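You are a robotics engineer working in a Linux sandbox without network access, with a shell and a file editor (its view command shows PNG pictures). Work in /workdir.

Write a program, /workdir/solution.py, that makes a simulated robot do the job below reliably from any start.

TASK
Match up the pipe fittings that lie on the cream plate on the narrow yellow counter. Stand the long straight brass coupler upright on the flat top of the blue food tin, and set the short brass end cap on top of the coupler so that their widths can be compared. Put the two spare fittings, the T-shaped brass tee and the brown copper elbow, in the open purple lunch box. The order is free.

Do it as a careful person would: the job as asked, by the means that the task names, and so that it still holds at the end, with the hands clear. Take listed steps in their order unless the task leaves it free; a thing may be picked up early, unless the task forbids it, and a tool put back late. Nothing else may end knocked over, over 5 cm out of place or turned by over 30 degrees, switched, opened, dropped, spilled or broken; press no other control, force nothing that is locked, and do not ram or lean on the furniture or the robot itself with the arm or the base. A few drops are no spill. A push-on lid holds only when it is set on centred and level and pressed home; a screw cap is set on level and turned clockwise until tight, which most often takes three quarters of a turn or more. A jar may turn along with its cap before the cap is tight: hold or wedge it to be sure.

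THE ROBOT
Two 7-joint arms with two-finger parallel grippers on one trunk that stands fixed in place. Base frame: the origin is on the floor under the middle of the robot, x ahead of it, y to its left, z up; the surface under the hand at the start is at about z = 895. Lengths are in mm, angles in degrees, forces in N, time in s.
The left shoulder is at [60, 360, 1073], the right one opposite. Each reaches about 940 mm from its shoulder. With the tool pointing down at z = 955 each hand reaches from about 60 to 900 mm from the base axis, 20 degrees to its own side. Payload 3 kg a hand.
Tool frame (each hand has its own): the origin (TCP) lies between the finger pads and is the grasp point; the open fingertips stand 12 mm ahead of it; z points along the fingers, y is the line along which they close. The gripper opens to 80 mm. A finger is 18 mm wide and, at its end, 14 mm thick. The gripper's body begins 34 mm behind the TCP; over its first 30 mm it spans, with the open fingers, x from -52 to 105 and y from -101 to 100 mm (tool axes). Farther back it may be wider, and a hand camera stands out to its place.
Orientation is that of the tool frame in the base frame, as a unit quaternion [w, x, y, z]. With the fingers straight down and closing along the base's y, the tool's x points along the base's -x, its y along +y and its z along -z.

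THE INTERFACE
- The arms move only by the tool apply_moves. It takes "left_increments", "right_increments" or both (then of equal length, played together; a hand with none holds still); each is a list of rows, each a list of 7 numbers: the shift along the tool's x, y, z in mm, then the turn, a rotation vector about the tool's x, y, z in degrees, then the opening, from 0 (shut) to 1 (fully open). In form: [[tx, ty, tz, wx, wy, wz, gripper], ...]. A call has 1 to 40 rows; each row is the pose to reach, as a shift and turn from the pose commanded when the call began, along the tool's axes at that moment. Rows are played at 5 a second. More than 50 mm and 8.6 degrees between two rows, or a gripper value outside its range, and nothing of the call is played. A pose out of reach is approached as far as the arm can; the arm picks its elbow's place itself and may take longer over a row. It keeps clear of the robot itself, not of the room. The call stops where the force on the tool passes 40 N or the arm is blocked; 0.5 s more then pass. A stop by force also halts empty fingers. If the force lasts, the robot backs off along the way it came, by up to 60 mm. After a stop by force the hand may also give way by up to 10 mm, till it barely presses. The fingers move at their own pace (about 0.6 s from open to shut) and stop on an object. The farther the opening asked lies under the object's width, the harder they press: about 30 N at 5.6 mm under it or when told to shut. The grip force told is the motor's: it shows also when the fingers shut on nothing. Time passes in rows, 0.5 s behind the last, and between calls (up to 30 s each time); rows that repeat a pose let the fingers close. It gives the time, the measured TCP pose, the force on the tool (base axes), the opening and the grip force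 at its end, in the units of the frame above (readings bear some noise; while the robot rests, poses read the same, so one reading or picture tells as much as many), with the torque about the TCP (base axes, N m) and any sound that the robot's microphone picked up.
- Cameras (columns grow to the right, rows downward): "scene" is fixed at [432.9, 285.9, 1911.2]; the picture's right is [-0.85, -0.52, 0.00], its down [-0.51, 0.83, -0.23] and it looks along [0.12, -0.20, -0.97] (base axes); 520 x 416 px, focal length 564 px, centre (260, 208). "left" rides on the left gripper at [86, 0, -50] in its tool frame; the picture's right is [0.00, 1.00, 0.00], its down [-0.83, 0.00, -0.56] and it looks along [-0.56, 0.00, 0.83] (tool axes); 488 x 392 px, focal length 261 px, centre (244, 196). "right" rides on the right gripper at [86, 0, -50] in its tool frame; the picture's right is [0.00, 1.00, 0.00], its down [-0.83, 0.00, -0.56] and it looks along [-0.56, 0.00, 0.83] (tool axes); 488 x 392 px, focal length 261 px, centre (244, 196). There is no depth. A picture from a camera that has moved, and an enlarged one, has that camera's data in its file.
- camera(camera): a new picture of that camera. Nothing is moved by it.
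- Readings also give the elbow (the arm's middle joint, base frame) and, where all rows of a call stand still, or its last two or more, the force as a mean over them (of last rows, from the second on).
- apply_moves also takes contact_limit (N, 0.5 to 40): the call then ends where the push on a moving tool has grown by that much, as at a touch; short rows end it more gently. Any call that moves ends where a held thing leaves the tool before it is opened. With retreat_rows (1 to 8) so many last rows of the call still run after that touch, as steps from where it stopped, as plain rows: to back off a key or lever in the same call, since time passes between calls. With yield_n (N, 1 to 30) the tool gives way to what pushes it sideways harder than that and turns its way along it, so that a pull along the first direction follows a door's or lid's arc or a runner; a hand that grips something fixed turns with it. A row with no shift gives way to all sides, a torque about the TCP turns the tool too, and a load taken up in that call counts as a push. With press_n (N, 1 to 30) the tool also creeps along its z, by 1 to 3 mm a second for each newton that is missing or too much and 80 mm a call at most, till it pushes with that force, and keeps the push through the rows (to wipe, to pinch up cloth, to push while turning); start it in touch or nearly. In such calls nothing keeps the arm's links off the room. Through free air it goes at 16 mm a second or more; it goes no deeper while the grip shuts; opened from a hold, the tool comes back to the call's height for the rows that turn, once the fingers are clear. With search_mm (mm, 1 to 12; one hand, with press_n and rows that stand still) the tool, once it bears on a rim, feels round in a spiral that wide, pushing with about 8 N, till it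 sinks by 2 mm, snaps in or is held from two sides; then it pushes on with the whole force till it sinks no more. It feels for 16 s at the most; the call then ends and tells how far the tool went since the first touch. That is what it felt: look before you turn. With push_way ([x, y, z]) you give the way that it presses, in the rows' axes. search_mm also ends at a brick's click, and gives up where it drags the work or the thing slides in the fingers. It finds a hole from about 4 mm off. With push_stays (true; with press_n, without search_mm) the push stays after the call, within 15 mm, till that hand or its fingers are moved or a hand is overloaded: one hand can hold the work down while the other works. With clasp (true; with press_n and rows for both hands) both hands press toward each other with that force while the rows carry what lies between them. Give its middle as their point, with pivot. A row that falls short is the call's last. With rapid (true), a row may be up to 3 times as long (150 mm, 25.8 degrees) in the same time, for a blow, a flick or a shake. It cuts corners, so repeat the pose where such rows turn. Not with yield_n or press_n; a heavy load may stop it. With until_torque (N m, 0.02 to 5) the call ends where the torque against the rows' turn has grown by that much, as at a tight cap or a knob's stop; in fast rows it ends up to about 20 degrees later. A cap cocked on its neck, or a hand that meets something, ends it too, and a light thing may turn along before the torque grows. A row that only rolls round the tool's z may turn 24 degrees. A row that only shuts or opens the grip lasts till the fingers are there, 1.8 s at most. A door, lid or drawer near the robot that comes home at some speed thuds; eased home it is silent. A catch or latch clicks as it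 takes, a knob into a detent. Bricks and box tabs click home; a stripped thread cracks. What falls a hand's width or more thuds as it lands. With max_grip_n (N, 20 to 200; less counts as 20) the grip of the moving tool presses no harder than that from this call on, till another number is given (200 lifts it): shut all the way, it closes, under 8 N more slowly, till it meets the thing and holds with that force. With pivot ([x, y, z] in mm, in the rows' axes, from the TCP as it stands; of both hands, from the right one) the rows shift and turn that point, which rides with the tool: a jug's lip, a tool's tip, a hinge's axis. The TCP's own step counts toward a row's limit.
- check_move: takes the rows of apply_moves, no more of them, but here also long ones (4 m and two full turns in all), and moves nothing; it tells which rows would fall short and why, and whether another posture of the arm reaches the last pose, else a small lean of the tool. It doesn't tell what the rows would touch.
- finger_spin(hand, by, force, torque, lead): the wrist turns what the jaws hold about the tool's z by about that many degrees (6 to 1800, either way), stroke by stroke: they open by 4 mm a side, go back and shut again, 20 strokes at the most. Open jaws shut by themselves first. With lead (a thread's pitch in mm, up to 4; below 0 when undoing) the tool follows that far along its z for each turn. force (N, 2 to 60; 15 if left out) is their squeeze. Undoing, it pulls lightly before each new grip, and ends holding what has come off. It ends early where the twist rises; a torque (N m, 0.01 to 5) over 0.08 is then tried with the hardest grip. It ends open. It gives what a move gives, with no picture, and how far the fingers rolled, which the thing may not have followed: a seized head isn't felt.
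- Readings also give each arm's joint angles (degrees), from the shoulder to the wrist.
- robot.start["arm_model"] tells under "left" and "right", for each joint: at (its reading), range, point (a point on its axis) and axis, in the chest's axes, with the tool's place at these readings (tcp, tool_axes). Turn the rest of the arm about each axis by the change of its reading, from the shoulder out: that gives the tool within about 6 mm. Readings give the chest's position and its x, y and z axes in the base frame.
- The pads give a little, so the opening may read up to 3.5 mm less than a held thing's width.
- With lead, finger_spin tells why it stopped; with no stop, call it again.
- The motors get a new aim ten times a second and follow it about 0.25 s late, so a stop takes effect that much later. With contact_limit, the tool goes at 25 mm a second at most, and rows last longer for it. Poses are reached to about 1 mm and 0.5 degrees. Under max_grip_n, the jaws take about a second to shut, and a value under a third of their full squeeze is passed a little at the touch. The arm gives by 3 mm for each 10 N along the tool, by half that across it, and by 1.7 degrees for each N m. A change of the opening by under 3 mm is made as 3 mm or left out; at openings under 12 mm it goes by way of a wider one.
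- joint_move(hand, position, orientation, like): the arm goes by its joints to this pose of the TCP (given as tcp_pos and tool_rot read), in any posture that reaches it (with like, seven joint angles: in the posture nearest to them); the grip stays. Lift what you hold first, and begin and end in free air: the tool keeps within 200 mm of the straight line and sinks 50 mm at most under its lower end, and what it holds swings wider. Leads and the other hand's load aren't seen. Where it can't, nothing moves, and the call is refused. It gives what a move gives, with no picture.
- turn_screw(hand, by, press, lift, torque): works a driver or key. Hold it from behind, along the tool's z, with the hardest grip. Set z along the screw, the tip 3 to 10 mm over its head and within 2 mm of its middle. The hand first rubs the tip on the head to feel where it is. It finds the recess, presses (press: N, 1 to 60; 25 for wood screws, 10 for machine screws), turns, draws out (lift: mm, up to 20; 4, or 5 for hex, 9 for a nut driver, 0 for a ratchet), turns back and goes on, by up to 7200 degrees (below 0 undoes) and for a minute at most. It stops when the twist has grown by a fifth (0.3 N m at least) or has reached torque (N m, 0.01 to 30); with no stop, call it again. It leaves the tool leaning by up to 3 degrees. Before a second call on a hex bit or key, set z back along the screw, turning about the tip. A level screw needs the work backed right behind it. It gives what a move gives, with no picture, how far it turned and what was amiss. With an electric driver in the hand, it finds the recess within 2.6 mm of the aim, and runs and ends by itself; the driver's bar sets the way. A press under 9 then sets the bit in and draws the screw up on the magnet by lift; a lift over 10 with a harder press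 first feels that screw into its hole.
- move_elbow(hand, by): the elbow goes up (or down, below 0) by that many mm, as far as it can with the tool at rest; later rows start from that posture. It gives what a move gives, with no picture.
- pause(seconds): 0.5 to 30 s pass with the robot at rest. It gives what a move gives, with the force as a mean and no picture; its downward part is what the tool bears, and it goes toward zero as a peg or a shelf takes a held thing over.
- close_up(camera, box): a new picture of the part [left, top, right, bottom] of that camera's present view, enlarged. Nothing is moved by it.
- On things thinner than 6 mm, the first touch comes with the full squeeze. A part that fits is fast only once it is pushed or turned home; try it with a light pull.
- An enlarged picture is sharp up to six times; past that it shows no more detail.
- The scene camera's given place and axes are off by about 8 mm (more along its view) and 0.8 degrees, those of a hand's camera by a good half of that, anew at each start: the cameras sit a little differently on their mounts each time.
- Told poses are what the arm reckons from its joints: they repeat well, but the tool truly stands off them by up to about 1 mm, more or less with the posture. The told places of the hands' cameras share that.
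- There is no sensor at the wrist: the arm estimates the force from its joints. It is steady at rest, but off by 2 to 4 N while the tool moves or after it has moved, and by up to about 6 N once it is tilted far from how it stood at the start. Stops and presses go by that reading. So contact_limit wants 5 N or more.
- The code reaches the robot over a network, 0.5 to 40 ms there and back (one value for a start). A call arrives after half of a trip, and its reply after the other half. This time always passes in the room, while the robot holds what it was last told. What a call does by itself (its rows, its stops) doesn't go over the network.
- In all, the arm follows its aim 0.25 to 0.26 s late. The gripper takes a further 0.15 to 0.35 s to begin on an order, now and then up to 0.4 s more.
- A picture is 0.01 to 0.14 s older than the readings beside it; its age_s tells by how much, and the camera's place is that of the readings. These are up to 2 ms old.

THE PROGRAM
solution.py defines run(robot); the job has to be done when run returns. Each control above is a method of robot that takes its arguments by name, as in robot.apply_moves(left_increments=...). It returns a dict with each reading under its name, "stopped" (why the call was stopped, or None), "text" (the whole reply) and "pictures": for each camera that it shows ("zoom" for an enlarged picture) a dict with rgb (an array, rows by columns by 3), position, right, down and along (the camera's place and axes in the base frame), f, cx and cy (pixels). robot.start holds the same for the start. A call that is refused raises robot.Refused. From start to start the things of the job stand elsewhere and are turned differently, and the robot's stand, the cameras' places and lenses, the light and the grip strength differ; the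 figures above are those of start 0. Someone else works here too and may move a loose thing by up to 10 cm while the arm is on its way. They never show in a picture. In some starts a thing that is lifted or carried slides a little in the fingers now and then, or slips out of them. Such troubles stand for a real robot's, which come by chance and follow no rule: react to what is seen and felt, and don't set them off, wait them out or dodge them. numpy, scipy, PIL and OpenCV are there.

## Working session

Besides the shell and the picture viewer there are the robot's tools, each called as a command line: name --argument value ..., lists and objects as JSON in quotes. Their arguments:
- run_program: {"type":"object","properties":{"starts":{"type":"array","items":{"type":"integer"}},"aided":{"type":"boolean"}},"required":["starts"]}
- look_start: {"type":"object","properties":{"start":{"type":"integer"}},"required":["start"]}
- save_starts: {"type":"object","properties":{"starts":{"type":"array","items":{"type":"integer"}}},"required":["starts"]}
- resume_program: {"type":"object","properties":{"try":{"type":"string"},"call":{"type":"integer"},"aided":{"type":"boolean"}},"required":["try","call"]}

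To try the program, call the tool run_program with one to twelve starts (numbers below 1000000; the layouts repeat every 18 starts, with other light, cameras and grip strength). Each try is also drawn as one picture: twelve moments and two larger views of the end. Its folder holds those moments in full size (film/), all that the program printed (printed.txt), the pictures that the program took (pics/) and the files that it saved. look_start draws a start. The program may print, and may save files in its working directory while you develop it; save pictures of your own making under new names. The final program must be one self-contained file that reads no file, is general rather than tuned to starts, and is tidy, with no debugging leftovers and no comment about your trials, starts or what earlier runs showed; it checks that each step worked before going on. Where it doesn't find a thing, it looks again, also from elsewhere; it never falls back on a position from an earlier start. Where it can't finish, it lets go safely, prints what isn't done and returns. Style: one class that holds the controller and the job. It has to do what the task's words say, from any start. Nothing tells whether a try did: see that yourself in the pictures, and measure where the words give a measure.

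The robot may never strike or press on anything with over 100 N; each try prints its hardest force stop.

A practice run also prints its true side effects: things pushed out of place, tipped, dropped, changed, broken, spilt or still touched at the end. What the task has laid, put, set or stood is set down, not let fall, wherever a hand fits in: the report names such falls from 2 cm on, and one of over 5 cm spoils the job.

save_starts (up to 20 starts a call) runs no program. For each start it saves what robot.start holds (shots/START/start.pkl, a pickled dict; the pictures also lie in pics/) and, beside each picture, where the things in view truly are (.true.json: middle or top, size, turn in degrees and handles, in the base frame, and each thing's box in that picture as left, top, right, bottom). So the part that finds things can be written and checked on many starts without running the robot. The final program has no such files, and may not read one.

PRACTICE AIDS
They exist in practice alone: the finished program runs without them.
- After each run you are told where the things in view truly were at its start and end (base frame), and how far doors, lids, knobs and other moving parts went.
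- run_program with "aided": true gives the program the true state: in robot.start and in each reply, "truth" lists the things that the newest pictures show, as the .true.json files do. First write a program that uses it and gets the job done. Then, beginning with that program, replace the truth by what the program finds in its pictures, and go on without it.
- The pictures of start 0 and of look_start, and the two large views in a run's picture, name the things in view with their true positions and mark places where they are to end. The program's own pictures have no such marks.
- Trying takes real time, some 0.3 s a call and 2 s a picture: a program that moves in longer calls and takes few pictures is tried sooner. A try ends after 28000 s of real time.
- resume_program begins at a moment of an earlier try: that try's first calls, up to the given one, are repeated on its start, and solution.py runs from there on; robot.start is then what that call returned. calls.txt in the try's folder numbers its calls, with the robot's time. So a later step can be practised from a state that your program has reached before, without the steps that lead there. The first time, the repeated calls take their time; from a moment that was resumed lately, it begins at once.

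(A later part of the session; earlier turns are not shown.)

run_program --starts '[0,3]' --aided true

```text
start 0: the program ran to its end; ended at 201 s after 481 calls; force stops 1, the hardest at 40 N; side effects: none; picture: runs/007_start0/film.png
truly, at the start (base frame, mm): pipe coupler middle [715.0, 90.0, 921.0], turned 0.0 degrees; food tin middle [642.0, -164.0, 945.0], turned 24.0 degrees; pipe cap middle [635.0, 90.0, 909.0], turned 2.0 degrees; pipe tee middle [648.0, 22.0, 911.0], turned 0.0 degrees; lunch box middle [636.0, 416.0, 920.0], turned 93.0 degrees; pipe elbow middle [711.0, 20.0, 909.0], turned 0.0 degrees; right hutch door middle [815.0, -368.0, 1199.0], slid to 0.0 (shut 0.0, open 500.0); left hutch door middle [826.0, 197.0, 1199.0], slid to 0.0 (shut 0.0, open 500.0); enamel plate middle [674.0, 50.0, 907.0], turned 0.0 degrees
truly, at the end (base frame, mm): pipe coupler middle [642.0, -164.0, 1016.0], turned -31.0 degrees; food tin middle [642.0, -164.0, 945.0], turned 24.0 degrees; pipe cap middle [635.0, 89.0, 909.0], turned 2.0 degrees; pipe tee middle [606.0, 415.0, 911.0], turned 1.0 degrees; lunch box middle [636.0, 416.0, 920.0], turned 93.0 degrees; pipe elbow middle [629.0, 536.0, 904.0], turned 0.0 degrees; right hutch door middle [815.0, -368.0, 1199.0], slid to 0.0 (shut 0.0, open 500.0); water carboy middle [674.0, -565.0, 1110.0], turned -75.0 degrees; left hutch door middle [826.0, 197.0, 1199.0], slid to 0.0 (shut 0.0, open 500.0); enamel plate middle [675.0, 50.0, 907.0], turned 0.0 degrees; dish paste tub middle [770.0, 559.0, 968.0], turned -49.0 degrees
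truly, parts that move: right hutch door slides from 0 (shut) to 500 (open) mm: 0 at the start, 0 to 0 on the way, 0 at the end; left hutch door slides from 0 (shut) to 500 (open) mm: 0 at the start, 0 to 0 on the way, 0 at the end; counter drawer slides from 0 (shut) to 312 (open) mm: 45 at the start, 45 to 45 on the way, 45 at the end
cap: it lies where the hands cannot take it
cap: it lies where the hands cannot take it
elbow: it lies where the hands cannot take it
elbow: it does not come to rest where it should
elbow: the arm was stopped: stopped in row 17 (left hand): the force on the tool passed its limit at 40 N (the readings are from after the stop); the commanded pose is now the measured one
Not done: the cap is not on the coupler.
Not done: the elbow is not in the box.
calls 481 time 201.3

start 3: the program ran to its end; ended at 158 s after 407 calls; force stops 0; side effects: none; picture: runs/007_start3/film.png
truly, at the start (base frame, mm): pipe coupler middle [765.0, -10.0, 921.0], turned 0.0 degrees; food tin middle [739.0, -266.0, 945.0], turned 13.0 degrees; pipe cap middle [685.0, -10.0, 909.0], turned 2.0 degrees; pipe tee middle [698.0, -78.0, 911.0], turned 0.0 degrees; lunch box middle [690.0, 222.0, 919.0], turned -17.0 degrees; pipe elbow middle [761.0, -80.0, 909.0], turned 0.0 degrees; right hutch door middle [865.0, -468.0, 1199.0], slid to 0.0 (shut 0.0, open 500.0); left hutch door middle [876.0, 97.0, 1199.0], slid to 0.0 (shut 0.0, open 500.0); enamel plate middle [724.0, -50.0, 907.0], turned 0.0 degrees; shelf cloth middle [901.0, -174.0, 1506.0], its own corners [[836.0, -235.0, 1438.0], [1007.0, -241.0, 1521.0], [1014.0, -120.0, 1521.0], [840.0, -116.0, 1443.0]], 80% lying open; water carboy middle [724.0, -665.0, 1110.0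], turned -75.0 degrees
truly, at the end (base frame, mm): pipe coupler middle [740.0, -266.0, 1016.0], turned -30.0 degrees; food tin middle [739.0, -266.0, 945.0], turned 13.0 degrees; pipe cap middle [685.0, -11.0, 909.0], turned 2.0 degrees; pipe tee middle [685.0, 199.0, 910.0], turned 0.0 degrees; lunch box middle [690.0, 222.0, 919.0], turned -17.0 degrees; pipe elbow middle [761.0, -80.0, 909.0], turned 1.0 degrees; right hutch door middle [865.0, -468.0, 1199.0], slid to 0.0 (shut 0.0, open 500.0); dish paste tub middle [805.0, 462.0, 968.0], turned -70.0 degrees; left hutch door middle [876.0, 97.0, 1199.0], slid to 0.0 (shut 0.0, open 500.0)
truly, parts that move: right hutch door slides from 0 (shut) to 500 (open) mm: 0 at the start, 0 to 0 on the way, 0 at the end; left hutch door slides from 0 (shut) to 500 (open) mm: 0 at the start, 0 to 0 on the way, 0 at the end; counter drawer slides from 0 (shut) to 312 (open) mm: 45 at the start, 45 to 45 on the way, 45 at the end
cap: no way to take it
cap: it lies where the hands cannot take it
cap: no way to take it
cap: it lies where the hands cannot take it
elbow: the fingers did not come round it
elbow: the fingers did not come round it
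elbow: no way to take it
elbow: it lies where the hands cannot take it
Not done: the cap is not on the coupler.
Not done: the elbow is not in the box.
calls 407 time 158.3
```

```bash
cd /workdir && awk '{print substr($0,1,215)}' runs/007_start0/log.txt | sed -n 1,75p
```

```text
STEP survey
1 1.2 l 1 [ 461.3  256.2 1169.8   -0.1    0.1] op 80.0 0.0 F [0.1, 0.0, 0.1]   
2 2.4 l 3 [ 479.9  310.  1199.9    0.2   14.9] op 80.0 0.2 F [-0.1, -0.5, -0.8]   
3 3.1 r 1 [ 595.4 -125.7 1262.3    0.    -0. ] op 80.0 0.1 F [1.2, -0.1, 0.6]   
4 5.2 r 8 [ 480.  -310.4 1199.8    0.1   15.1] op 80.0 0.0 F [0.2, 1.1, 3.0]   
5 6.0 l 1 [ 479.9  309.8 1199.9   -0.4   15.1] op 80.0 0.1 F [-0.1, 0.5, -0.6]   
cal left True [ 3.4 -2.5  3.   0.9]
counter inf {1: inf, -1: inf} plate[669.8  58.4 900. ]e[-4.2  8.4] tin:None box[641.6 418.2 899. ]e[5.6 2.2]
8 6.8 r 1 [ 480.1 -310.3 1199.8    0.    14.9] op 80.0 0.0 F [0.7, 1.1, 3.0]   
cal right True [ 3.3 -0.   2.2 -0.6]
counter 790.0 {1: inf, -1: np.float64(478.60936115016307)} plate[669.8  58.4 900. ]e[-4.2  8.4] tin[ 644.3 -161.4  995. ]e[2.3 2.6] box[641.6 418.2 899. ]e[5.6 2.2]
11 10.1 r 13 [ 629.3   58.6 1089.1   -0.2   12.2] op 80.0 0.0 F [1.3, 0.7, 2.9]   
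13   SEE plate[678.1  50.8 900. ]e[4.1 0.8] elbow[714.8  20.6 908.8]t0e[ 3.8  0.6 -0.2] coupler[718.1  91.3 920.9]t1e[ 3.1  1.3 -0.1] cap[638.   90.  907.6]t1e[ 3.  -0.  -1.4] tee[651.4  22.  909.9]t1e[ 3.4  0.  -1.
STEP coupler
WAY coupler right None 0.4s
18 13.6 r 5 [717.8  91.  965.2  31.1  12.1] op 35.2 0.1 F [-0.4, 2.0, 2.9]   
19   SEE coupler[715.3  89.1 920.6]t1e[ 0.3 -0.9 -0.4] | cou0.02
22 14.4 r 1 [714.4  89.3 966.5  30.5  12.2] op 35.2 0.0 F [1.4, 0.6, 1.2]   
23   SEE coupler[715.4  89.6 921.2]t0e[ 0.4 -0.4  0.2] | cou0.02
26 15.2 r 1 [714.2  87.8 966.2  30.5  11.6] op 35.2 0.0 F [1.1, 0.6, 1.6]   
27 17.4 r 8 [714.   89.7 930.6  30.6  12.1] op 35.2 0.1 F [0.0, 1.1, 3.8] 8  
28   SEE coupler[715.2  89.6 920.9]t0e[ 0.2 -0.4 -0.1] | cou0.03
29 18.5 r 1 [714.2  89.5 930.7  30.6  12.1] op 23.8 29.5 F [1.3, 1.1, 3.3]   
30 19.4 r 2 [714.6  89.5 950.5  30.6  12.1] op 23.8 30.2 F [0.1, -0.3, 1.6]   
31   SEE LOAD coupler[715.3  89.6 940.5]t2e[ 0.3 -0.4 -0.5] [ 1.5 -0.3  9.9] | cou0.05 cou0.56 cou0.27 cou0.35 cou0.27 cou0.35
32 20.8 r 3 [ 714.5   88.6 1050.7   30.6   12. ] op 23.8 29.8 F [2.2, 1.1, 1.5]   
33 23.3 r 10 [ 619.8 -161.  1090.1    0.3   11.6] op 23.8 30.6 F [1.7, -1.0, 0.3]   
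35   SEE tin[ 643.5 -164.1  995. ]e[ 1.5 -0.1] LOAD coupler[ 620.4 -161.1 1079.9]t2e[-0.6 -0.1 -0.1]T1 [ 1.4 -0.2 10.2] | cou0.05 cou0.54 cou0.30 cou0.60 cou0.29 cou0.60
37 24.5 r 2 [ 643.9 -164.1 1039.9   -0.2   10.4] op 23.8 29.5 F [1.0, 1.6, 2.0]   
39   SEE tin[ 642.7 -164.1  995. ]e[ 0.7 -0.1] LOAD coupler[ 644.4 -164.1 1030.1]t1e[ 0.4 -0.1  0.1]T2 [ 1.3 -0.   9.8] | cou0.05 cou0.56 cou0.28 cou0.34 cou0.28 cou0.33
41 25.6 r 1 [ 642.3 -163.8 1040.5   -0.1    9.9] op 23.8 30.1 F [0.9, 1.6, 1.8]   
42 28.2 r 12 [ 642.1 -164.  1026.4   -0.2    9.8] op 23.8 30.1 F [-0.2, 1.3, 3.2] 6 stopped in row 10 (right hand): the force on the tool changed by as much as was asked; the commanded pose now  
43 29.3 r 1 [ 642.  -164.  1026.4   -0.2    9.8] op 34.8 0.1 F [0.0, 1.4, 2.9]   
44 30.4 r 3 [ 642.  -164.2 1061.2   -0.2    9.8] op 34.8 0.0 F [1.2, 1.8, 0.0]   
45 31.4 r 2 [ 617.8 -163.7 1095.6    0.3   12.2] op 34.8 0.0 F [1.3, 2.8, 1.4]   
47   SEE tin[ 642.7 -164.1  995. ]e[ 0.7 -0.1] coupler[ 641.4 -164.1 1016.2]t0e[-0.6 -0.1  0.2] | cou0.14
STEP cap
48 34.0 r 9 [612.8  89.2 988.3   0.1  11.8] op 34.8 0.0 F [0.2, -0.6, 1.8]   
50   SEE cap[636.8  90.3 907.9]t1e[ 1.8  0.3 -1.1] | cap0.06
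121 40.5 r 3 [ 612.2   88.7 1090.4   -0.2   11.6] op 34.8 0.0 F [0.8, 0.4, 1.3]   
122 43.8 r 14 [ 481.6 -310.4 1199.2    0.5   15.2] op 34.8 0.1 F [0.9, 1.5, 2.9]   
FAIL cap it lies where the hands cannot take it
STEP cap
123 49.6 r 15 [612.8  89.9 987.2  -0.2  11.9] op 34.8 0.0 F [2.4, 0.5, 2.4]   
125   SEE cap[636.5  89.6 907.5]t1e[ 1.5 -0.4 -1.5] | cap0.07
196 56.2 r 3 [ 613.3   89.2 1089.7   -0.2   11.9] op 34.8 0.0 F [0.9, 0.5, 2.1]   
197 59.6 r 14 [ 480.  -310.2 1199.4   -0.1   14.9] op 34.8 0.0 F [0.6, 0.4, 2.3]   
FAIL cap it lies where the hands cannot take it
STEP tee
198 64.7 l 13 [626.5  21.9 990.8   0.2  11.9] op 80.0 0.0 F [0.7, 1.7, -0.6]   
200   SEE plate[676.   48.4 900. ]e[ 2.  -1.6] elbow[713.8  20.2 908.9]t0e[ 2.8  0.2 -0.1] tee[650.5  22.9 910.3]t1e[ 2.5  0.9 -0.7] | tee0.07 elb0.03
WAY tee left [657.5  32.5 900. ] 0.5s
213 67.0 l 5 [651.1  22.7 955.8  -1.5 -11.8] op 51.0 0.0 F [0.9, 0.2, -1.5]   
214   SEE tee[649.5  22.4 911. ]t1e[ 1.5  0.4 -0. ] | tee0.07
217 67.9 l 1 [650.6  23.  955.3  -1.4 -12.1] op 51.0 0.0 F [1.2, 0.4, -1.4]   
218 69.8 l 7 [651.1  21.6 920.1  -1.5 -12.2] op 51.0 0.0 F [0.6, 0.2, -0.2] 8  
219   SEE tee[649.6  22.3 910.7]t1e[ 1.6  0.3 -0.3] | tee0.10
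220 71.5 l 1 [651.2  21.6 920.6  -1.5 -12.2] op 40.6 29.6 F [1.0, 0.3, -0.8]   
222 72.2 l 1 [650.7  21.8 930.2  -1.4 -12.2] op 40.6 29.6 F [1.6, 0.8, -3.4]   
223 73.0 l 1 [658.4  31.9 931.7  -0.9 -11.1] op 40.6 29.7 F [0.9, 0.2, -2.6]   
224 73.7 l 1 [659.6  33.1 926.8  -1.5 -11.2] op 40.6 30.2 F [1.4, -0.1, -1.6]   
225   SEE LOAD tee[658.2  32.9 917. ]t1e[ 2.2  0.9 -0. ]T1 [-0.6 -0.2  9.9] | tee0.14 tee0.16
227 74.5 l 1 [658.9  32.7 927.5  -1.  -11.2] op 40.6 30.0 F [1.5, 0.1, -2.0]   
228 76.0 l 8 [659.2  32.8 921.3  -0.9 -11.5] op 40.6 29.8 F [0.9, 0.0, 0.3] 6 stopped in row 5 (left hand): the force on the tool changed by as much as was asked; the commanded pose now li 
229 77.1 l 1 [659.2  32.8 921.2  -0.9 -11.5] op 51.6 0.0 F [0.7, 0.0, 0.3]   
230 78.2 l 3 [658.8  32.3 956.   -0.9 -11.5] op 51.6 0.2 F [2.2, 0.2, -3.0]   
231 79.8 l 5 [633.2  33.5 990.4   0.2  11.9] op 51.6 0.1 F [1.2, -0.2, -1.7]   
233   SEE plate[675.3  53.5 900. ]e[1.3 3.5] elbow[713.8  19.7 909.2]t1e[ 2.8 -0.3  0.2] tee[658.3  32.9 910.7]t1e[ 2.3  0.9 -0.3] | tee0.09 elb0.03
STEP tee
WAY tee left None 0.1s
238 81.3 l 3 [657.4  32.4 951.8  -1.    0.2] op 51.6 0.0 F [0.0, 0.5, -0.9]   
239   SEE elbow[713.8  19.7 909.2]t1e[ 2.8 -0.3  0.2] tee[658.   32.3 911. ]t0e[2.  0.3 0. ] | tee0.08 elb0.02
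242 82.1 l 1 [658.8  32.1 950.9  -0.9  -0.2] op 51.6 0.0 F [0.1, 0.3, -1.1]   
243 84.0 l 7 [657.8  32.8 915.9  -1.3  -0. ] op 51.6 0.0 F [1.0, 0.2, 0.2] 8  
244   SEE tee[657.6  32.6 911.5]t0e[1.6 0.6 0.5] | tee0.08 elbinf
```

```bash
cd /workdir; wc -l job.py dev.py; sed -n 1,330p job.py
```

```text
 1230 job.py
   49 dev.py
 1279 total
"""Stand the coupler on the tin, set the cap on the coupler, and put the tee and the elbow in the lunch box.

Lengths are in mm and angles in degrees. A hand's pose is (x, y, z, yaw, tilt) in the base frame: the fingers
always close along a level line, at yaw 0 along the base's y, and a tilt above 0 then points them forward.
Things are found by fitting their shapes to the hand cameras' pictures, and moves are planned on a height map.
"""
import itertools
from types import SimpleNamespace as Record

import cv2
import numpy as np
from scipy.optimize import least_squares, minimize
from scipy.spatial.transform import Rotation

X, Y, Z = np.eye(3)


# ---------------------------------------------------------------------------------------------- geometry

def turn(axis, angle):
    return Rotation.from_rotvec(axis * angle, degrees=True).as_matrix()


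def align(source, target):
    """The shortest turn that takes one direction to another."""
    return Rotation.align_vectors([target], [source])[0].as_matrix()


def tool_axes(pose):
    return turn(Z, pose[3]) @ turn(Y, 180 - pose[4])


def raised(pose, height):
    return pose + [0, 0, height, 0, 0]


def prism(sides, radius, low, high):
    angles = np.radians(30 + np.arange(sides) * 360 / sides)
    return np.array([[radius * np.cos(a), radius * np.sin(a), z] for z in (low, high) for a in angles])


def rounded_bar(low, high, radius):
    """The corner points of a box with rounded edges."""
    points = []
    for signs in itertools.product((-1, 1), repeat=3):
        corner = np.where(np.array(signs) > 0, high, low) - radius * np.array(signs)
        for way in list(itertools.product((0, 1), repeat=3))[1:]:
            points.append(corner + radius * np.multiply(way, signs) / np.linalg.norm(way))
    return np.array(points)


def rounded_rectangle(half, radius, z):
    angles = np.radians(np.arange(7.5, 360, 15))
    ways = np.c_[np.cos(angles), np.sin(angles)]
    return np.c_[np.sign(ways) * (half - radius) + radius * ways, np.full(len(ways), z)]


def lattice(low, high, spacing):
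    """Points spread over the faces of a box."""
    ticks = [np.linspace(a, b, int(np.ceil((b - a) / spacing)) + 1) for a, b in zip(low, high)]
    points = np.array(list(itertools.product(*ticks)))
    return points[(np.isclose(points, low) | np.isclose(points, high)).any(1)]


def project(view, points):
    local = (points - view.origin) @ view.axes
    return np.clip(view.centre + view.focal * local[..., :2] / np.maximum(local[..., 2:], 10), -5000, 5000)


def cast(view, pixel, z):
    """The point at height z that this pixel shows."""
    ray = view.axes @ np.append((pixel - view.centre) / view.focal, 1)
    return view.origin + ray * (z - view.origin[2]) / min(ray[2], -0.05)


def sample(view, image, points):
    """The image's values at a grid of points in the room; 0 outside the picture."""
    pixels = (project(view, points) - 0.5).astype(np.float32)
    return cv2.remap(image, pixels[..., 0], pixels[..., 1], cv2.INTER_LINEAR)


def fill(hulls, shape):
    """A mask of the union of convex hulls."""
    mask = np.zeros(shape[:2], np.uint8)
    for points in hulls:
        corners = cv2.convexHull(points.astype(np.float32)) - 0.5
        cv2.fillConvexPoly(mask, np.round(corners * 16).astype(np.int32), 1, shift=4)
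    return mask > 0


def morph(mask, operation, radius):
    size = 2 * max(1, round(radius)) + 1
    return cv2.morphologyEx(mask.astype(np.uint8), operation, np.ones((size, size), np.uint8)) > 0


def blobs(mask, least):
    """The outlines of a mask's patches of at least so many pixels, largest first."""
    outlines = cv2.findContours(mask.astype(np.uint8), cv2.RETR_EXTERNAL, cv2.CHAIN_APPROX_NONE)[0]
    return sorted((o[:, 0] for o in outlines if cv2.contourArea(o) >= least), key=cv2.contourArea, reverse=True)


def centroid(mask):
    return np.argwhere(mask).mean(0)[::-1] + 0.5


def signed_distance(hulls, points):
    """How far points lie outside the union of convex hulls in the plane."""
    nearest = np.full(len(points), np.inf)
    for hull in hulls:
        corners = hull[cv2.convexHull(hull.astype(np.float32), returnPoints=False)[:, 0]]
        normals = (np.roll(corners, -1, 0) - corners)[:, ::-1] * [1, -1]
        normals /= np.linalg.norm(normals, axis=1, keepdims=True) + 1e-12
        nearest = np.minimum(nearest, (points @ normals.T - (corners * normals).sum(1)).max(1))
    return nearest


def soften(errors):
    """Residuals under which a gross error weighs little more than a middling one."""
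    return np.sign(errors) * np.sqrt(np.log1p(errors ** 2))


def descend(cost, start, step):
    simplex = start + np.vstack([np.zeros(len(start)), step * np.eye(len(start))])
    return minimize(cost, start, method="Nelder-Mead", options=dict(initial_simplex=simplex, xatol=0.2, fatol=np.inf))


# ---------------------------------------------------------------------------------------------- the things

COUNTER_TOP, COUNTER_DEPTH = 895.0, 220.0     # the depth runs from the front edge to the dark line at the back
RAIL_TOP, DOOR_GAP = 907.0, 30.0              # the doors' rail and the doors stand behind that line
PLATE_RADIUS, PLATE_RIM = 114.5, 918.5
PLATE_PROFILE = ([68, 74, 80, 86, 100, 112], [900, 907.5, 911, 912.7, 916, 919])
TIN_RADIUS, TIN_TOP = 33.0, 995.0
TIN_BANDS = ((902, 938, True), (938, 968.5, False), (968.5, 990, True), (990, 995, False))    # from, to, blue
BOX_HALF, BOX_RIM = np.array([57.5, 87.5]), 943.0
BOX_FLOOR_HALF, BOX_FLOOR = np.array([45.0, 75.0]), 899.0


def grip(point, axis, width, cost=0.0, slack=9.0):
    """A way to hold a fitting, in its own frame; the fingers may take it up to `slack` higher."""
    return Record(point=np.array(point, float), axis=axis, width=width, cost=cost, slack=slack)


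FLATS = [turn(Z, angle) @ X for angle in (0, 60, 120)]
CORNERS = [turn(Z, angle) @ X for angle in (30, 90, 150)]

# parts: convex parts; faces: the directions that can be up at rest; rests: one of each kind of them;
# mark: a dark disc on the +z end; base: what the fitting is to end on or in.
FITTINGS = {
    "coupler": dict(
        parts=[prism(6, 13.86, -21, -9), prism(12, 10.4, -9, 9), prism(6, 13.86, 9, 21)],
        faces=[Z, *FLATS], rests=[Z, X], mark=None, copper=False, base="tin",
        grips=[grip([0, 0, z], axis, 24) for z in (-5, 5) for axis in FLATS]
        + [grip([0, 0, z], axis, 27.7, 10, 4) for z in (-13, 13) for axis in CORNERS]),
    "cap": dict(
        parts=[prism(6, 16.05, -8.2, 8.2)],
        faces=[Z, *FLATS], rests=[Z, X], mark=prism(10, 10, 8.2, 9.8), copper=False, base="coupler",
        grips=[grip([0, 0, 0], axis, 27.8) for axis in FLATS] + [grip([0, 0, 0], Z, 17.5, 3)]
        + [grip([0, 0, z], axis, 32, 10, 4) for z in (-4, 4) for axis in CORNERS]),
    "tee": dict(
        parts=[rounded_bar([-23.7, -20.2, -11], [23.7, 1, 11], 7.2), rounded_bar([-10.6, -10, -11], [10.6, 20, 11], 7.2)],
        faces=[X, Y, Z], rests=[Z, Y], mark=None, copper=False, base="box",
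        grips=[grip([0, 0, 0], Y, 40.3), grip([0, -9.6, 0], X, 47.4), grip([0, 14, 0], X, 21.2, 7),
               grip([0, -4, 0], Z, 22)]),
    "elbow": dict(
        parts=[rounded_bar([-15.2, -18.4, -9], [15.4, -0.8, 9], 6.4), rounded_bar([-1.5, -18.4, -9], [15.4, 17.9, 9], 6.4)],
        faces=[X, Y, Z], rests=[Z, -Z, Y, -X], mark=None, copper=True, base="box",
        grips=[grip([7, 0, 0], Y, 36.3), grip([0, -9.6, 0], X, 30.6), grip([-14, -9.6, 0], Y, 17.6, 5),
               grip([7, 12, 0], X, 16.9, 4), grip([3, -4, 0], Z, 18)]),
}

# ---------------------------------------------------------------------------------------------- the robot

SIDES = {"left": 1, "right": -1}
SHOULDER = np.array([60.0, 360.0, 1073.0])
WRIST_LENGTH, WRIST_OFFSET = 207.0, 88.0
EASY_REACH, FULL_REACH = 685.0, 712.0         # from the shoulder to the wrist's centre
YAW_RANGE = {"left": (-145, 175), "right": (-80, 240)}
GRASP_TILTS = (-45, -35, -25, -12, 0, 6, 12, 18, 27)
FULL_OPENING, FINGER_PLAY = 80.0, 11.0

# Points on the hand in the tool frame; a finger's are counted from its inner face.
PAD = lattice([-9, 0, -6], [9, 14, 11.5], 4.7)
SHANK = np.vstack([lattice([-10, 0, -16], [10, 20, -15], 7), lattice([-10.5, 0, -34], [10.5, 26, -26], 9)])
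BODY = np.vstack([
    lattice([-22, -101, -100], [22, 101, -34], 15),
    lattice([-55, -17, -82], [-28, 17, -45], 15),
    lattice([22, -15, -100], [80, 15, -70], 15),
    lattice([-13, -13, -13], [13, 13, 13], 13) @ turn(Y, -34).T + [89, 0, -65],
    lattice([-45, -92, -160], [45, 92, -115], 31),
    *[prism(16, 55, z, z - 25) for z in range(-105, -300, -50)]])
PAD_CENTRE, PAD_AREA = np.array([0.0, 5.2, 2.2]), 338.0     # of a pad's dark patch as its hand's camera sees it

MAP_X, MAP_Y = np.arange(450.5, 950, dtype=np.float32), np.arange(-649.5, 650, dtype=np.float32)
EDGE_BLUR = 0.8      # pixels by which blur makes a step in warmth seem to lie inside the metal
MOST_TRIES = 8


class FittingsJob:
    def __init__(self, robot):
        self.robot = robot
        self.reading = robot.start
        self.load = None                    # the fitting in a hand, with its place in the tool frame
        self.handlings = 0                  # counts grasps and releases, to tell fresh sightings from old ones
        self.back = np.inf                  # x of the dark line at the back of the counter
        self.ends = {1: np.inf, -1: np.inf}     # how far the free counter runs to the left and to the right
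        self.opening = dict.fromkeys(SIDES, FULL_OPENING)
        self.cameras = {hand: self.read_camera(hand) for hand in SIDES}
        self.pieces = [Record(name=name, pos=None, rot=None, seen=-1, tries=0, shifted=False, **model)
                       for name, model in FITTINGS.items()]
        self.plate, self.tin, self.box = (Record(name=name, pos=None, yaw=0.0) for name in ("plate", "tin", "box"))
        self.things = {thing.name: thing for thing in (*self.pieces, self.plate, self.tin, self.box)}

    # ------------------------------------------------------------------------------------------ the job

    def run(self):
        self.attempt("survey", self.survey)
        while (piece := self.next_piece()) is not None:
            self.attempt(piece.name, self.deal_with, piece)
        for hand in SIDES:
            self.attempt("parking", self.park, hand)
        undone = [piece for piece in self.pieces if not self.is_done(piece)]
        for piece in undone:
            print(f"Not done: the {piece.name} is not {'in' if piece.base == 'box' else 'on'} the {piece.base}.")
        if not undone:
            print("Done: the coupler stands on the tin with the cap on it; the tee and the elbow are in the box.")

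    def attempt(self, what, step, *args):
        """Run a step; if it fails, say why and leave the hands empty."""
        try:
            step(*args)
        except (RuntimeError, self.robot.Refused) as trouble:
            print(f"{what}: {trouble}")
            if self.load:
                self.let_go()

    def next_piece(self):
        """The first fitting that is not in its place, else one that has not been seen since the last release."""
        pieces = [piece for piece in self.pieces if piece.tries < MOST_TRIES]
        coupler_stands = self.is_done(self.things["coupler"])
        due = [piece for piece in pieces if not self.is_done(piece) and (coupler_stands or piece.base != "coupler")]
        unchecked = [piece for piece in pieces if self.is_done(piece) and piece.seen < self.handlings]
        return next(iter(due + unchecked), None)

    def is_done(self, piece):
        base = self.things[piece.base]
        if piece.pos is None or base.pos is None or (self.load and self.load.piece is piece):
            return False
        if base is self.box:
            return self.box_margin(*piece.pos[:2]) > 10 and piece.pos[2] < BOX_RIM
        if base is self.tin:
            level, tolerance = TIN_TOP, 18
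        elif self.is_done(base):
            level, tolerance = self.extent(base)[1], 5
        else:
            return False
        return (abs(piece.rot[2, 2]) > 0.95 and abs(self.extent(piece)[0] - level) < 8
                and np.linalg.norm((piece.pos - base.pos)[:2]) < tolerance)

    def survey(self):
        for hand in SIDES:
            self.park(hand)
        for hand in SIDES:
            for inward in (0, 60, 120):
                self.move(hand, self.parking(hand) - [0, SIDES[hand] * inward, 0, 0, 0])
                if self.calibrate(hand):
                    break
            view = self.look(hand)
            self.find_holders(view)
            self.find_counter(view, SIDES[hand])
        self.locate(self.plate)

    def deal_with(self, piece):
        """Bring a fitting to its place, or first to where it can be taken well, and look at the outcome."""
        piece.tries += 1
        base = self.things[piece.base]
        try:
            if base.pos is None:
                self.locate(base)
            hand = "left" if base.pos[1] > (0 if self.plate.pos is None else self.plate.pos[1]) else "right"
            if piece.pos is None or piece.seen < self.handlings:
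                self.locate(piece, hand)
        except RuntimeError:
            piece.tries += MOST_TRIES // 2
            raise
        if self.is_done(piece):
            return
        hand, stopover = self.choose_way(hand, piece)
        self.pick(hand, piece, stopover)
        self.put(stopover)
        piece.shifted = stopover is not None
        self.locate(piece, hand)

    def pick(self, hand, piece, stopover):
        self.use(hand)
        plan = None
        for _ in range(5):
            plan = self.plan_grasp(hand, piece, stopover or self.goal(piece), former=plan)
            if plan is None:
                raise RuntimeError("no way to take it")
            hover = raised(plan.pose, 35)
            if self.is_at(hand, hover):
                break
            self.travel(hand, hover, opening=plan.opening)
            if piece not in self.observe(hand, [piece.pos], 40, holders=False):
                piece.seen = -1
                raise RuntimeError("it is no longer where it was")
        else:
            raise RuntimeError("the hand does not come over it")

        self.opening[hand] = plan.opening
        self.move(hand, hover)
        for _ in range(2):
            if self.move(hand, plan.pose, step=5, contact_limit=8):
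                break
        self.handlings += 1
        expected = piece.pos
        reached = self.pose(hand)[2] - plan.pose[2] < 3
        if not (reached and piece in self.observe(hand, [expected], 40, holders=False)
                and np.linalg.norm(piece.pos - expected) < 5):
            self.withdraw(hand)
            raise RuntimeError("the fingers did not come round it")

        for _ in range(3):
            self.set_opening(hand, 0)
            if self.reading[hand + "_grasp_force"] > 10:
                break
        origin, axes = self.frame(hand)
        self.load = Record(hand=hand, piece=piece, pos=(piece.pos - origin) @ axes, rot=axes.T @ piece.rot)
        holds = self.possible_holds()
```

```bash
cd /workdir; sed -n 330,700p job.py
```

```text
        holds = self.possible_holds()
        if not holds:
            self.release()
            raise RuntimeError("the fingers did not close on it squarely")
        self.load.pos, self.load.rot = holds[0]
        if stopover is None:
            self.carry(hand, raised(self.pose(hand), 20), step=15)
            self.observe(hand, [piece.pos], 40, holders=False)
            if self.bite() < 5:
                raise RuntimeError("it hangs too low in the fingers to be carried")

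    def put(self, stopover=None):
        """Set the load down at its goal or at a stopover, and let go only once it is felt to bear there."""
        hand, piece = self.load.hand, self.load.piece
        base = self.things[piece.base]
        if stopover is None:
            self.locate(base, hand)
        plan, last_touch = None, np.inf
        for _ in range(10):
            goal = stopover or self.goal(piece)
            options = self.release_options(hand, self.load, goal, self.relief(without=piece), former=plan)
            plan = next((option for option in options[:8] if self.in_reach(hand, option.pose)), None)
            if plan is None:
                raise RuntimeError("no way to set it down")
            height = self.pose(hand)[2] - plan.pose[2]
            if self.is_at(hand, raised(plan.pose, np.clip(height, -3, goal.hover + 3))):
                self.carry(hand, raised(plan.pose, max(height, 0)))
                touched = self.lower(hand, plan.pose)
                height = self.pose(hand)[2] - plan.pose[2]
                if touched and (height < 3 or (height < 12 and abs(self.pose(hand)[2] - last_touch) < 1.5)):
                    self.release()
                    return
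                last_touch = self.pose(hand)[2]
                if not touched or height > 12:
                    self.carry(hand, raised(plan.pose, goal.hover + 10), step=15)
            else:
                self.travel(hand, raised(plan.pose, goal.hover), gap=min(goal.hover, 25))
            seen = self.observe(hand, [piece.pos, plan.place], 35, holders=stopover is None)
            if stopover is None and base not in seen and abs(plan.pose[4]) < 35:
                self.locate(base, hand)
        raise RuntimeError("it does not come to rest where it should")

    def lower(self, hand, pose):
        """Go down to a little under the pose; tell whether the load touched."""
        if self.pose(hand)[2] > pose[2] + 20 and not self.move(hand, raised(pose, 14), step=5, contact_limit=7):
            return True
        return not self.move(hand, raised(pose, -8), step=2, contact_limit=6)

    def release(self):
        hand = self.load.hand
        self.load = None
        self.handlings += 1
        wanted = min(self.reading[hand + "_opening"] + FINGER_PLAY, FULL_OPENING)
        for _ in range(3):
            self.set_opening(hand, wanted)
            if self.reading[hand + "_opening"] > wanted - 3:
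                break
        self.withdraw(hand)

    def let_go(self):
        """Set the load down on a free spot near by, or failing that right under the hand."""
        hand, piece = self.load.hand, self.load.piece
        for place in self.free_places(piece)[:2]:
            try:
                if self.load:
                    self.put(self.stopover(place, self.settled(piece, piece.rot)))
            except (RuntimeError, self.robot.Refused) as trouble:
                print(f"{piece.name}: {trouble}")
        if self.load:
            try:
                self.lower(hand, raised(self.pose(hand), COUNTER_TOP - self.extent(piece)[0]))
                self.release()
            except (RuntimeError, self.robot.Refused) as trouble:
                print(f"{piece.name}: {trouble}")

    # ------------------------------------------------------------------------------------------ planning

    def goal(self, piece):
        """Where a fitting may be set down: places with their costs, and the ways of it that may point up."""
        base = self.things[piece.base]
        if base is self.box:
            along = np.arange(-48, 49, 8)
            places = np.append(base.pos[:2], BOX_FLOOR) + np.outer(along, turn(Z, base.yaw) @ Y)
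            costs = 0.04 * abs(abs(along) - 28) + 0.004 * (places[:, 1] - places[:, 1].min())
            return Record(places=places, costs=costs, ups=[(self.settled(piece, piece.rot)[2], 0)], rot=None, hover=80)
        if base is not self.tin and not self.is_done(base):
            raise RuntimeError(f"the {base.name} does not stand on the tin")
        level = TIN_TOP if base is self.tin else self.extent(base)[1]
        return Record(places=np.append(base.pos[:2], level)[None], costs=np.zeros(1),
                      ups=[(Z, 0), (-Z, 0 if piece.mark is None else 3)], rot=None, hover=14)

    @staticmethod
    def stopover(place, rot):
        return Record(places=place[None], costs=np.zeros(1), ups=[(rot[2], 0)], rot=rot, hover=6)

    def choose_way(self, hand, piece):
        """The hand to use, and a stopover if the fitting can be taken much better after being moved there."""
        self.use(hand)
        goal = self.goal(piece)
        direct = self.plan_grasp(hand, piece, goal)
        if direct and piece.shifted:
            return hand, None
        limit = direct.cost - 3 if direct else np.inf
        ways = []
        for place in self.free_places(piece):
            for angle in (0,) if direct else (0, 30, -30, 60, -60, 90, -90):
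                rot = turn(Z, angle) @ self.settled(piece, piece.rot)
                moved = Record(**{**vars(piece), "pos": place + self.rest_height(piece, rot) * Z, "rot": rot})
                onward = self.plan_grasp(hand, moved, goal, limit=limit)
                if onward:
                    cost = onward.cost + 0.02 * (np.linalg.norm(moved.pos - piece.pos) + abs(angle))
                    ways.append((cost, self.stopover(place, rot)))
        ways = [stopover for cost, stopover in sorted(ways, key=lambda way: way[0]) if not direct or cost < limit + 1]
        for mover in (hand,) if direct else (hand, self.other(hand)):
            for stopover in ways:
                self.use(mover)
                if self.plan_grasp(mover, piece, stopover):
                    return mover, stopover
        if direct is None:
            piece.tries += MOST_TRIES // 2
            piece.seen = -1
            raise RuntimeError("it lies where the hands cannot take it")
        return hand, None

    def free_places(self, piece):
        """A few places on the plate's floor or the counter with much room round them, the nearer first."""
        height = self.relief(without=piece).near
        x, y = np.meshgrid(MAP_X, MAP_Y, indexing="ij")
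        level = (height < COUNTER_TOP + 0.5) | (abs(height - PLATE_PROFILE[1][0]) < 0.5)
        level &= (x > self.back - COUNTER_DEPTH) & (x < self.back) & (y < self.ends[1]) & (-y < self.ends[-1])
        room = cv2.distanceTransform(level.astype(np.uint8), cv2.DIST_L2, 5)
        size = np.linalg.norm(np.vstack(piece.parts), axis=1).max()
        merit = np.where(room > size, np.minimum(room, 60) - 0.25 * np.hypot(x - piece.pos[0], y - piece.pos[1]), -np.inf)
        places = []
        while len(places) < 5 and np.isfinite(merit.max()):
            cell = np.unravel_index(merit.argmax(), merit.shape)
            places.append(np.array([x[cell], y[cell], height[cell]], float))
            merit[np.hypot(x - x[cell], y - y[cell]) < 14 * len(places)] = -np.inf
        return places

    def plan_grasp(self, hand, piece, goal, limit=np.inf, former=None):
        """The cheapest grasp after which the fitting can also be set down at the goal, or None."""
        around = self.relief(without=piece)
        grasps = self.grasp_options(hand, piece, self.relief(without=piece, adding=piece), former)
        for _ in range(12):
            best, best_cost = None, limit
            for grasp in grasps:
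                if grasp.cost >= best_cost:
                    break
                if grasp.releases is None:
                    grasp.releases = self.release_options(hand, grasp, goal, around)
                if grasp.releases and grasp.cost + grasp.releases[0].cost < best_cost:
                    best, best_cost = grasp, grasp.cost + grasp.releases[0].cost
            if best is None:
                return None
            if not self.in_reach(hand, best.pose):
                grasps = [grasp for grasp in grasps if not np.allclose(grasp.pose[3:], best.pose[3:])]
            elif not self.in_reach(hand, best.pose, best.releases[0].pose):
                best.releases.pop(0)
            else:
                return Record(pose=best.pose, opening=best.width + FINGER_PLAY, cost=best_cost)
        return None

    def grasp_options(self, hand, piece, relief, former):
        """Poses at which the open fingers stand round a fitting, the deepest and easiest first."""
        options = []
        for way in piece.grips:
            point, axis = piece.rot @ way.point, piece.rot @ way.axis
            if abs(axis[2]) > 0.4 or point[2] < -4.5:
                continue
            bearing = np.degrees(np.arctan2(-axis[0], axis[1]))
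            for yaw, tilt in itertools.product(self.yaws(hand, bearing, 180), GRASP_TILTS):
                pose = np.array([0, 0, 0, yaw, tilt], float)
                axes = tool_axes(pose)
                pose[:3] = piece.pos + point - 5 * axes[:, 2]
                least = max(0, -self.headroom(relief, pose[:3], axes, way.width + FINGER_PLAY))
                for rise in np.arange(least, way.slack, 1.5):
                    grasp = raised(pose, rise)
                    cost = rise + way.cost + 15 * abs(axis[2]) + self.strain(hand, grasp, former)
                    if np.isfinite(cost):
                        options.append(Record(pose=grasp, cost=cost, width=way.width, piece=piece, releases=None,
                                              pos=(piece.pos - grasp[:3]) @ axes, rot=axes.T @ piece.rot))
        return sorted(options, key=lambda option: option.cost)

    def release_options(self, hand, hold, goal, relief, former=None):
        """Poses at which a held fitting rests level on the goal with the hand clear of all else, the easiest first."""
        width = self.reading[hand + "_opening"] if hold is self.load else hold.width
        shape = np.vstack(hold.piece.parts) @ hold.rot.T
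        options = []
        for up, up_cost in goal.ups:
            up = hold.rot @ up
            tilt = np.degrees(np.arctan2(-up[0], -up[2]))
            if abs(up[1]) > 0.4 or not -80 <= tilt <= 75:
                continue
            yaws = self.yaws(hand, 0, 15)
            if goal.rot is not None:
                needed = goal.rot @ (tool_axes([0, 0, 0, 0, tilt]) @ hold.rot).T
                yaws = self.yaws(hand, np.degrees(np.arctan2(needed[1, 0], needed[0, 0])), 360)
            for yaw in yaws:
                axes = tool_axes([0, 0, 0, yaw, tilt])
                points = shape @ axes.T
                centres = goal.places - points[:, 2].min() * Z
                origins = centres - axes @ hold.pos
                clear = self.headroom(relief, origins[:, None], axes, width + FINGER_PLAY) > (-3 if hold is self.load else -0.5)
                if len(goal.places) > 1:
                    clear &= self.gap(relief.wide, centres[:, None] + points) > -2
                found = []
                for k in np.flatnonzero(clear):
                    pose = np.r_[origins[k], yaw, tilt]
                    cost = up_cost + goal.costs[k] + self.strain(hand, pose, former)
                    if np.isfinite(cost):
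                        found.append(Record(pose=pose, place=goal.places[k], cost=cost))
                options += sorted(found, key=lambda option: option.cost)[:1]
        return sorted(options, key=lambda option: option.cost)

    @staticmethod
    def yaws(hand, yaw, period):
        """The yaws in the hand's range that differ from this one by whole periods."""
        low, high = YAW_RANGE[hand]
        return np.arange(low + (yaw - low) % period, high, period)

    def strain(self, hand, pose, former=None):
        """How awkward a pose is; endless if it is out of reach or too near the doors."""
        reach = self.reach(hand, pose)
        body = pose[:3] + BODY @ tool_axes(pose).T
        door_gap = self.back + DOOR_GAP - body[:, 0].max()
        if reach > FULL_REACH or door_gap < 8:
            return np.inf
        beyond = max(0, body[:, 1].max() - self.ends[1], -body[:, 1].min() - self.ends[-1])
        change = 0 if former is None else min(np.linalg.norm(pose - former.pose), 15)
        return (0.015 * abs(pose[3]) + 0.03 * abs(pose[4] - 6) + 0.1 * max(0, reach - EASY_REACH)
                + 0.1 * max(0, 25 - door_gap) + 0.3 * beyond + 0.15 * change)

    @staticmethod
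    def reach(hand, pose):
        along = tool_axes(pose)[:, 2]
        arm = pose[:3] - WRIST_LENGTH * along - SHOULDER * [1, SIDES[hand], 1]
        return np.hypot(arm @ along, np.linalg.norm(np.cross(arm, along)) - WRIST_OFFSET)

    def in_reach(self, hand, *poses):
        """Ask the robot whether the arm gets to these poses one after the other."""
        path = self.subdivide([self.pose(hand), *poses], 200, 40)
        path = [pose if any(np.allclose(pose, end) for end in poses) else self.within_bounds(hand, pose) for pose in path]
        reply = self.robot.check_move(**{hand + "_increments": self.rows(hand, path)})
        return "fall short" not in reply["text"]

    # ------------------------------------------------------------------------------------------ the height map

    def ground(self, x, y):
        """The height of the counter, the rail, the plate and the box."""
        height = np.where(x + 0 * y > self.back + 6, RAIL_TOP, COUNTER_TOP)
        if self.plate.pos is not None:
            radius = np.hypot(x - self.plate.pos[0], y - self.plate.pos[1])
            height = np.where(radius < PLATE_RADIUS + 2, np.interp(radius, *PLATE_PROFILE), height)
        if self.box.pos is not None:
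            margin = self.box_margin(x, y)
            wall = np.interp(margin, [3, (BOX_HALF - BOX_FLOOR_HALF)[0]], [BOX_RIM, BOX_FLOOR])
            height = np.where(margin > -2, wall, height)
        return height

    def box_margin(self, x, y):
        """How far a point lies inside the box's rim."""
        cos, sin = np.cos(np.radians(self.box.yaw)), np.sin(np.radians(self.box.yaw))
        x, y = x - self.box.pos[0], y - self.box.pos[1]
        across, along = abs(cos * x + sin * y) - BOX_HALF[0] + 20, abs(cos * y - sin * x) - BOX_HALF[1] + 20
        return 20 - np.hypot(np.maximum(across, 0), np.maximum(along, 0)) - np.minimum(np.maximum(across, along), 0)

    def relief(self, without=None, adding=None):
        """Height maps of all that stands on the counter, widened a little for the fingers and more for the rest."""
        height = self.ground(MAP_X[:, None], MAP_Y[None]).astype(np.float32)
        pieces = [piece for piece in self.pieces if piece.pos is not None and piece is not without
                  and not (without and piece.name == without.name)]
        solids = [part for piece in pieces + ([adding] if adding else []) for part in self.solids(piece)]
        if self.tin.pos is not None:
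            solids.append(prism(24, TIN_RADIUS, COUNTER_TOP, TIN_TOP) + self.tin.pos * [1, 1, 0])
        for points in solids:
            under = fill([points[:, 1::-1] - [MAP_Y[0] - 0.5, MAP_X[0] - 0.5]], height.shape)
            height[under] = np.maximum(height[under], points[:, 2].max())
        return Record(near=cv2.dilate(height, np.ones((3, 3))), wide=cv2.dilate(height, np.ones((15, 15))))

    @staticmethod
    def gap(height, points):
        """How far the lowest of the points is above a height map."""
        i = np.clip(np.round(points[..., 0] - MAP_X[0]).astype(int), 0, len(MAP_X) - 1)
        j = np.clip(np.round(points[..., 1] - MAP_Y[0]).astype(int), 0, len(MAP_Y) - 1)
        return (points[..., 2] - height[i, j]).min(-1)

    def headroom(self, relief, origin, axes, opening):
        """How far the hand could sink from here and keep its safety margins."""
        fingers = np.vstack(self.fingers(opening))
        return np.minimum(self.gap(relief.near, origin + fingers @ axes.T) - 2,
                          self.gap(relief.wide, origin + BODY @ axes.T) - 4)

    @staticmethod
    def fingers(opening):
        return [(part + opening / 2 * Y) * [1, side, 1] for side in (-1, 1) for part in (PAD, SHANK)]

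    @staticmethod
    def solids(piece):
        return [piece.pos + part @ piece.rot.T for part in piece.parts]

    def extent(self, piece):
        """The heights of a fitting's foot and top."""
        heights = np.vstack(self.solids(piece))[:, 2]
        return heights.min(), heights.max()

    @staticmethod
    def settled(piece, rot):
        """The nearest orientation in which a fitting rests on one of its faces."""
        up = max((sign * rot @ face for face in piece.faces for sign in (1, -1)), key=lambda way: way[2])
        return align(up, Z) @ rot

    @staticmethod
    def rest_height(piece, rot):
        return -(np.vstack(piece.parts) @ rot[2]).min()

    def resting(self, piece, pos, rot):
        """The nearest pose in which a fitting rests on something."""
        rot = self.settled(piece, rot)
        levels = [float(self.ground(*pos[:2]))]
        if self.tin.pos is not None and np.linalg.norm((pos - self.tin.pos)[:2]) < TIN_RADIUS:
            levels.append(TIN_TOP)
        coupler = self.things["coupler"]
        if piece is not coupler and coupler.pos is not None and np.linalg.norm((pos - coupler.pos)[:2]) < 15:
            levels.append(self.extent(coupler)[1])
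        heights = np.array(levels) + self.rest_height(piece, rot)
        return np.append(pos[:2], heights[abs(heights - pos[2]).argmin()]), rot

    # ------------------------------------------------------------------------------------------ moving

    @staticmethod
    def other(hand):
        return "left" if hand == "right" else "right"

    def frame(self, hand):
        w, *xyz = self.reading[hand + "_tool_rot"]
        return np.array(self.reading[hand + "_tcp_pos"]), Rotation.from_quat([*xyz, w]).as_matrix()

    def pose(self, hand):
        origin, axes = self.frame(hand)
        lowest = np.mean(YAW_RANGE[hand]) - 180
        yaw = lowest + (np.degrees(np.arctan2(-axes[0, 1], axes[1, 1])) - lowest) % 360
        return np.r_[origin, yaw, np.degrees(np.arctan2(-axes[2, 0], -axes[2, 2]))]

    def is_at(self, hand, pose):
        offset = self.pose(hand) - pose
        return np.linalg.norm(offset[:2]) < 4 and abs(offset[2]) < 5 and abs(offset[3:]).max() < 7

    @staticmethod
    def subdivide(poses, step, angle):
        path = []
        for start, end in zip(poses, poses[1:]):
            count = max(1, np.linalg.norm((end - start)[:3]) / step, np.linalg.norm((end - start)[3:]) / angle)
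            path += list(np.linspace(start, end, int(np.ceil(count)) + 1)[1:])
        return path

    def rows(self, hand, path):
        origin, axes = self.frame(hand)
        return [np.r_[(pose[:3] - origin) @ axes, Rotation.from_matrix(axes.T @ tool_axes(pose)).as_rotvec(degrees=True),
                      self.opening[hand] / FULL_OPENING].tolist() for pose in path]

    def play(self, hand, rows, **options):
        """Play rows, keep the load's pose up to date and notice if it is lost; tell whether all rows ran."""
        self.reading = self.robot.apply_moves(**{hand + "_increments": rows}, **options)
        if self.load:
            self.follow_load()
            if self.reading[self.load.hand + "_opening"] < 10 or "left the" in (self.reading["stopped"] or ""):
                self.load = None
                self.handlings += 1
                self.set_opening(hand, FULL_OPENING / 2)
                self.robot.pause(seconds=1.5)
```

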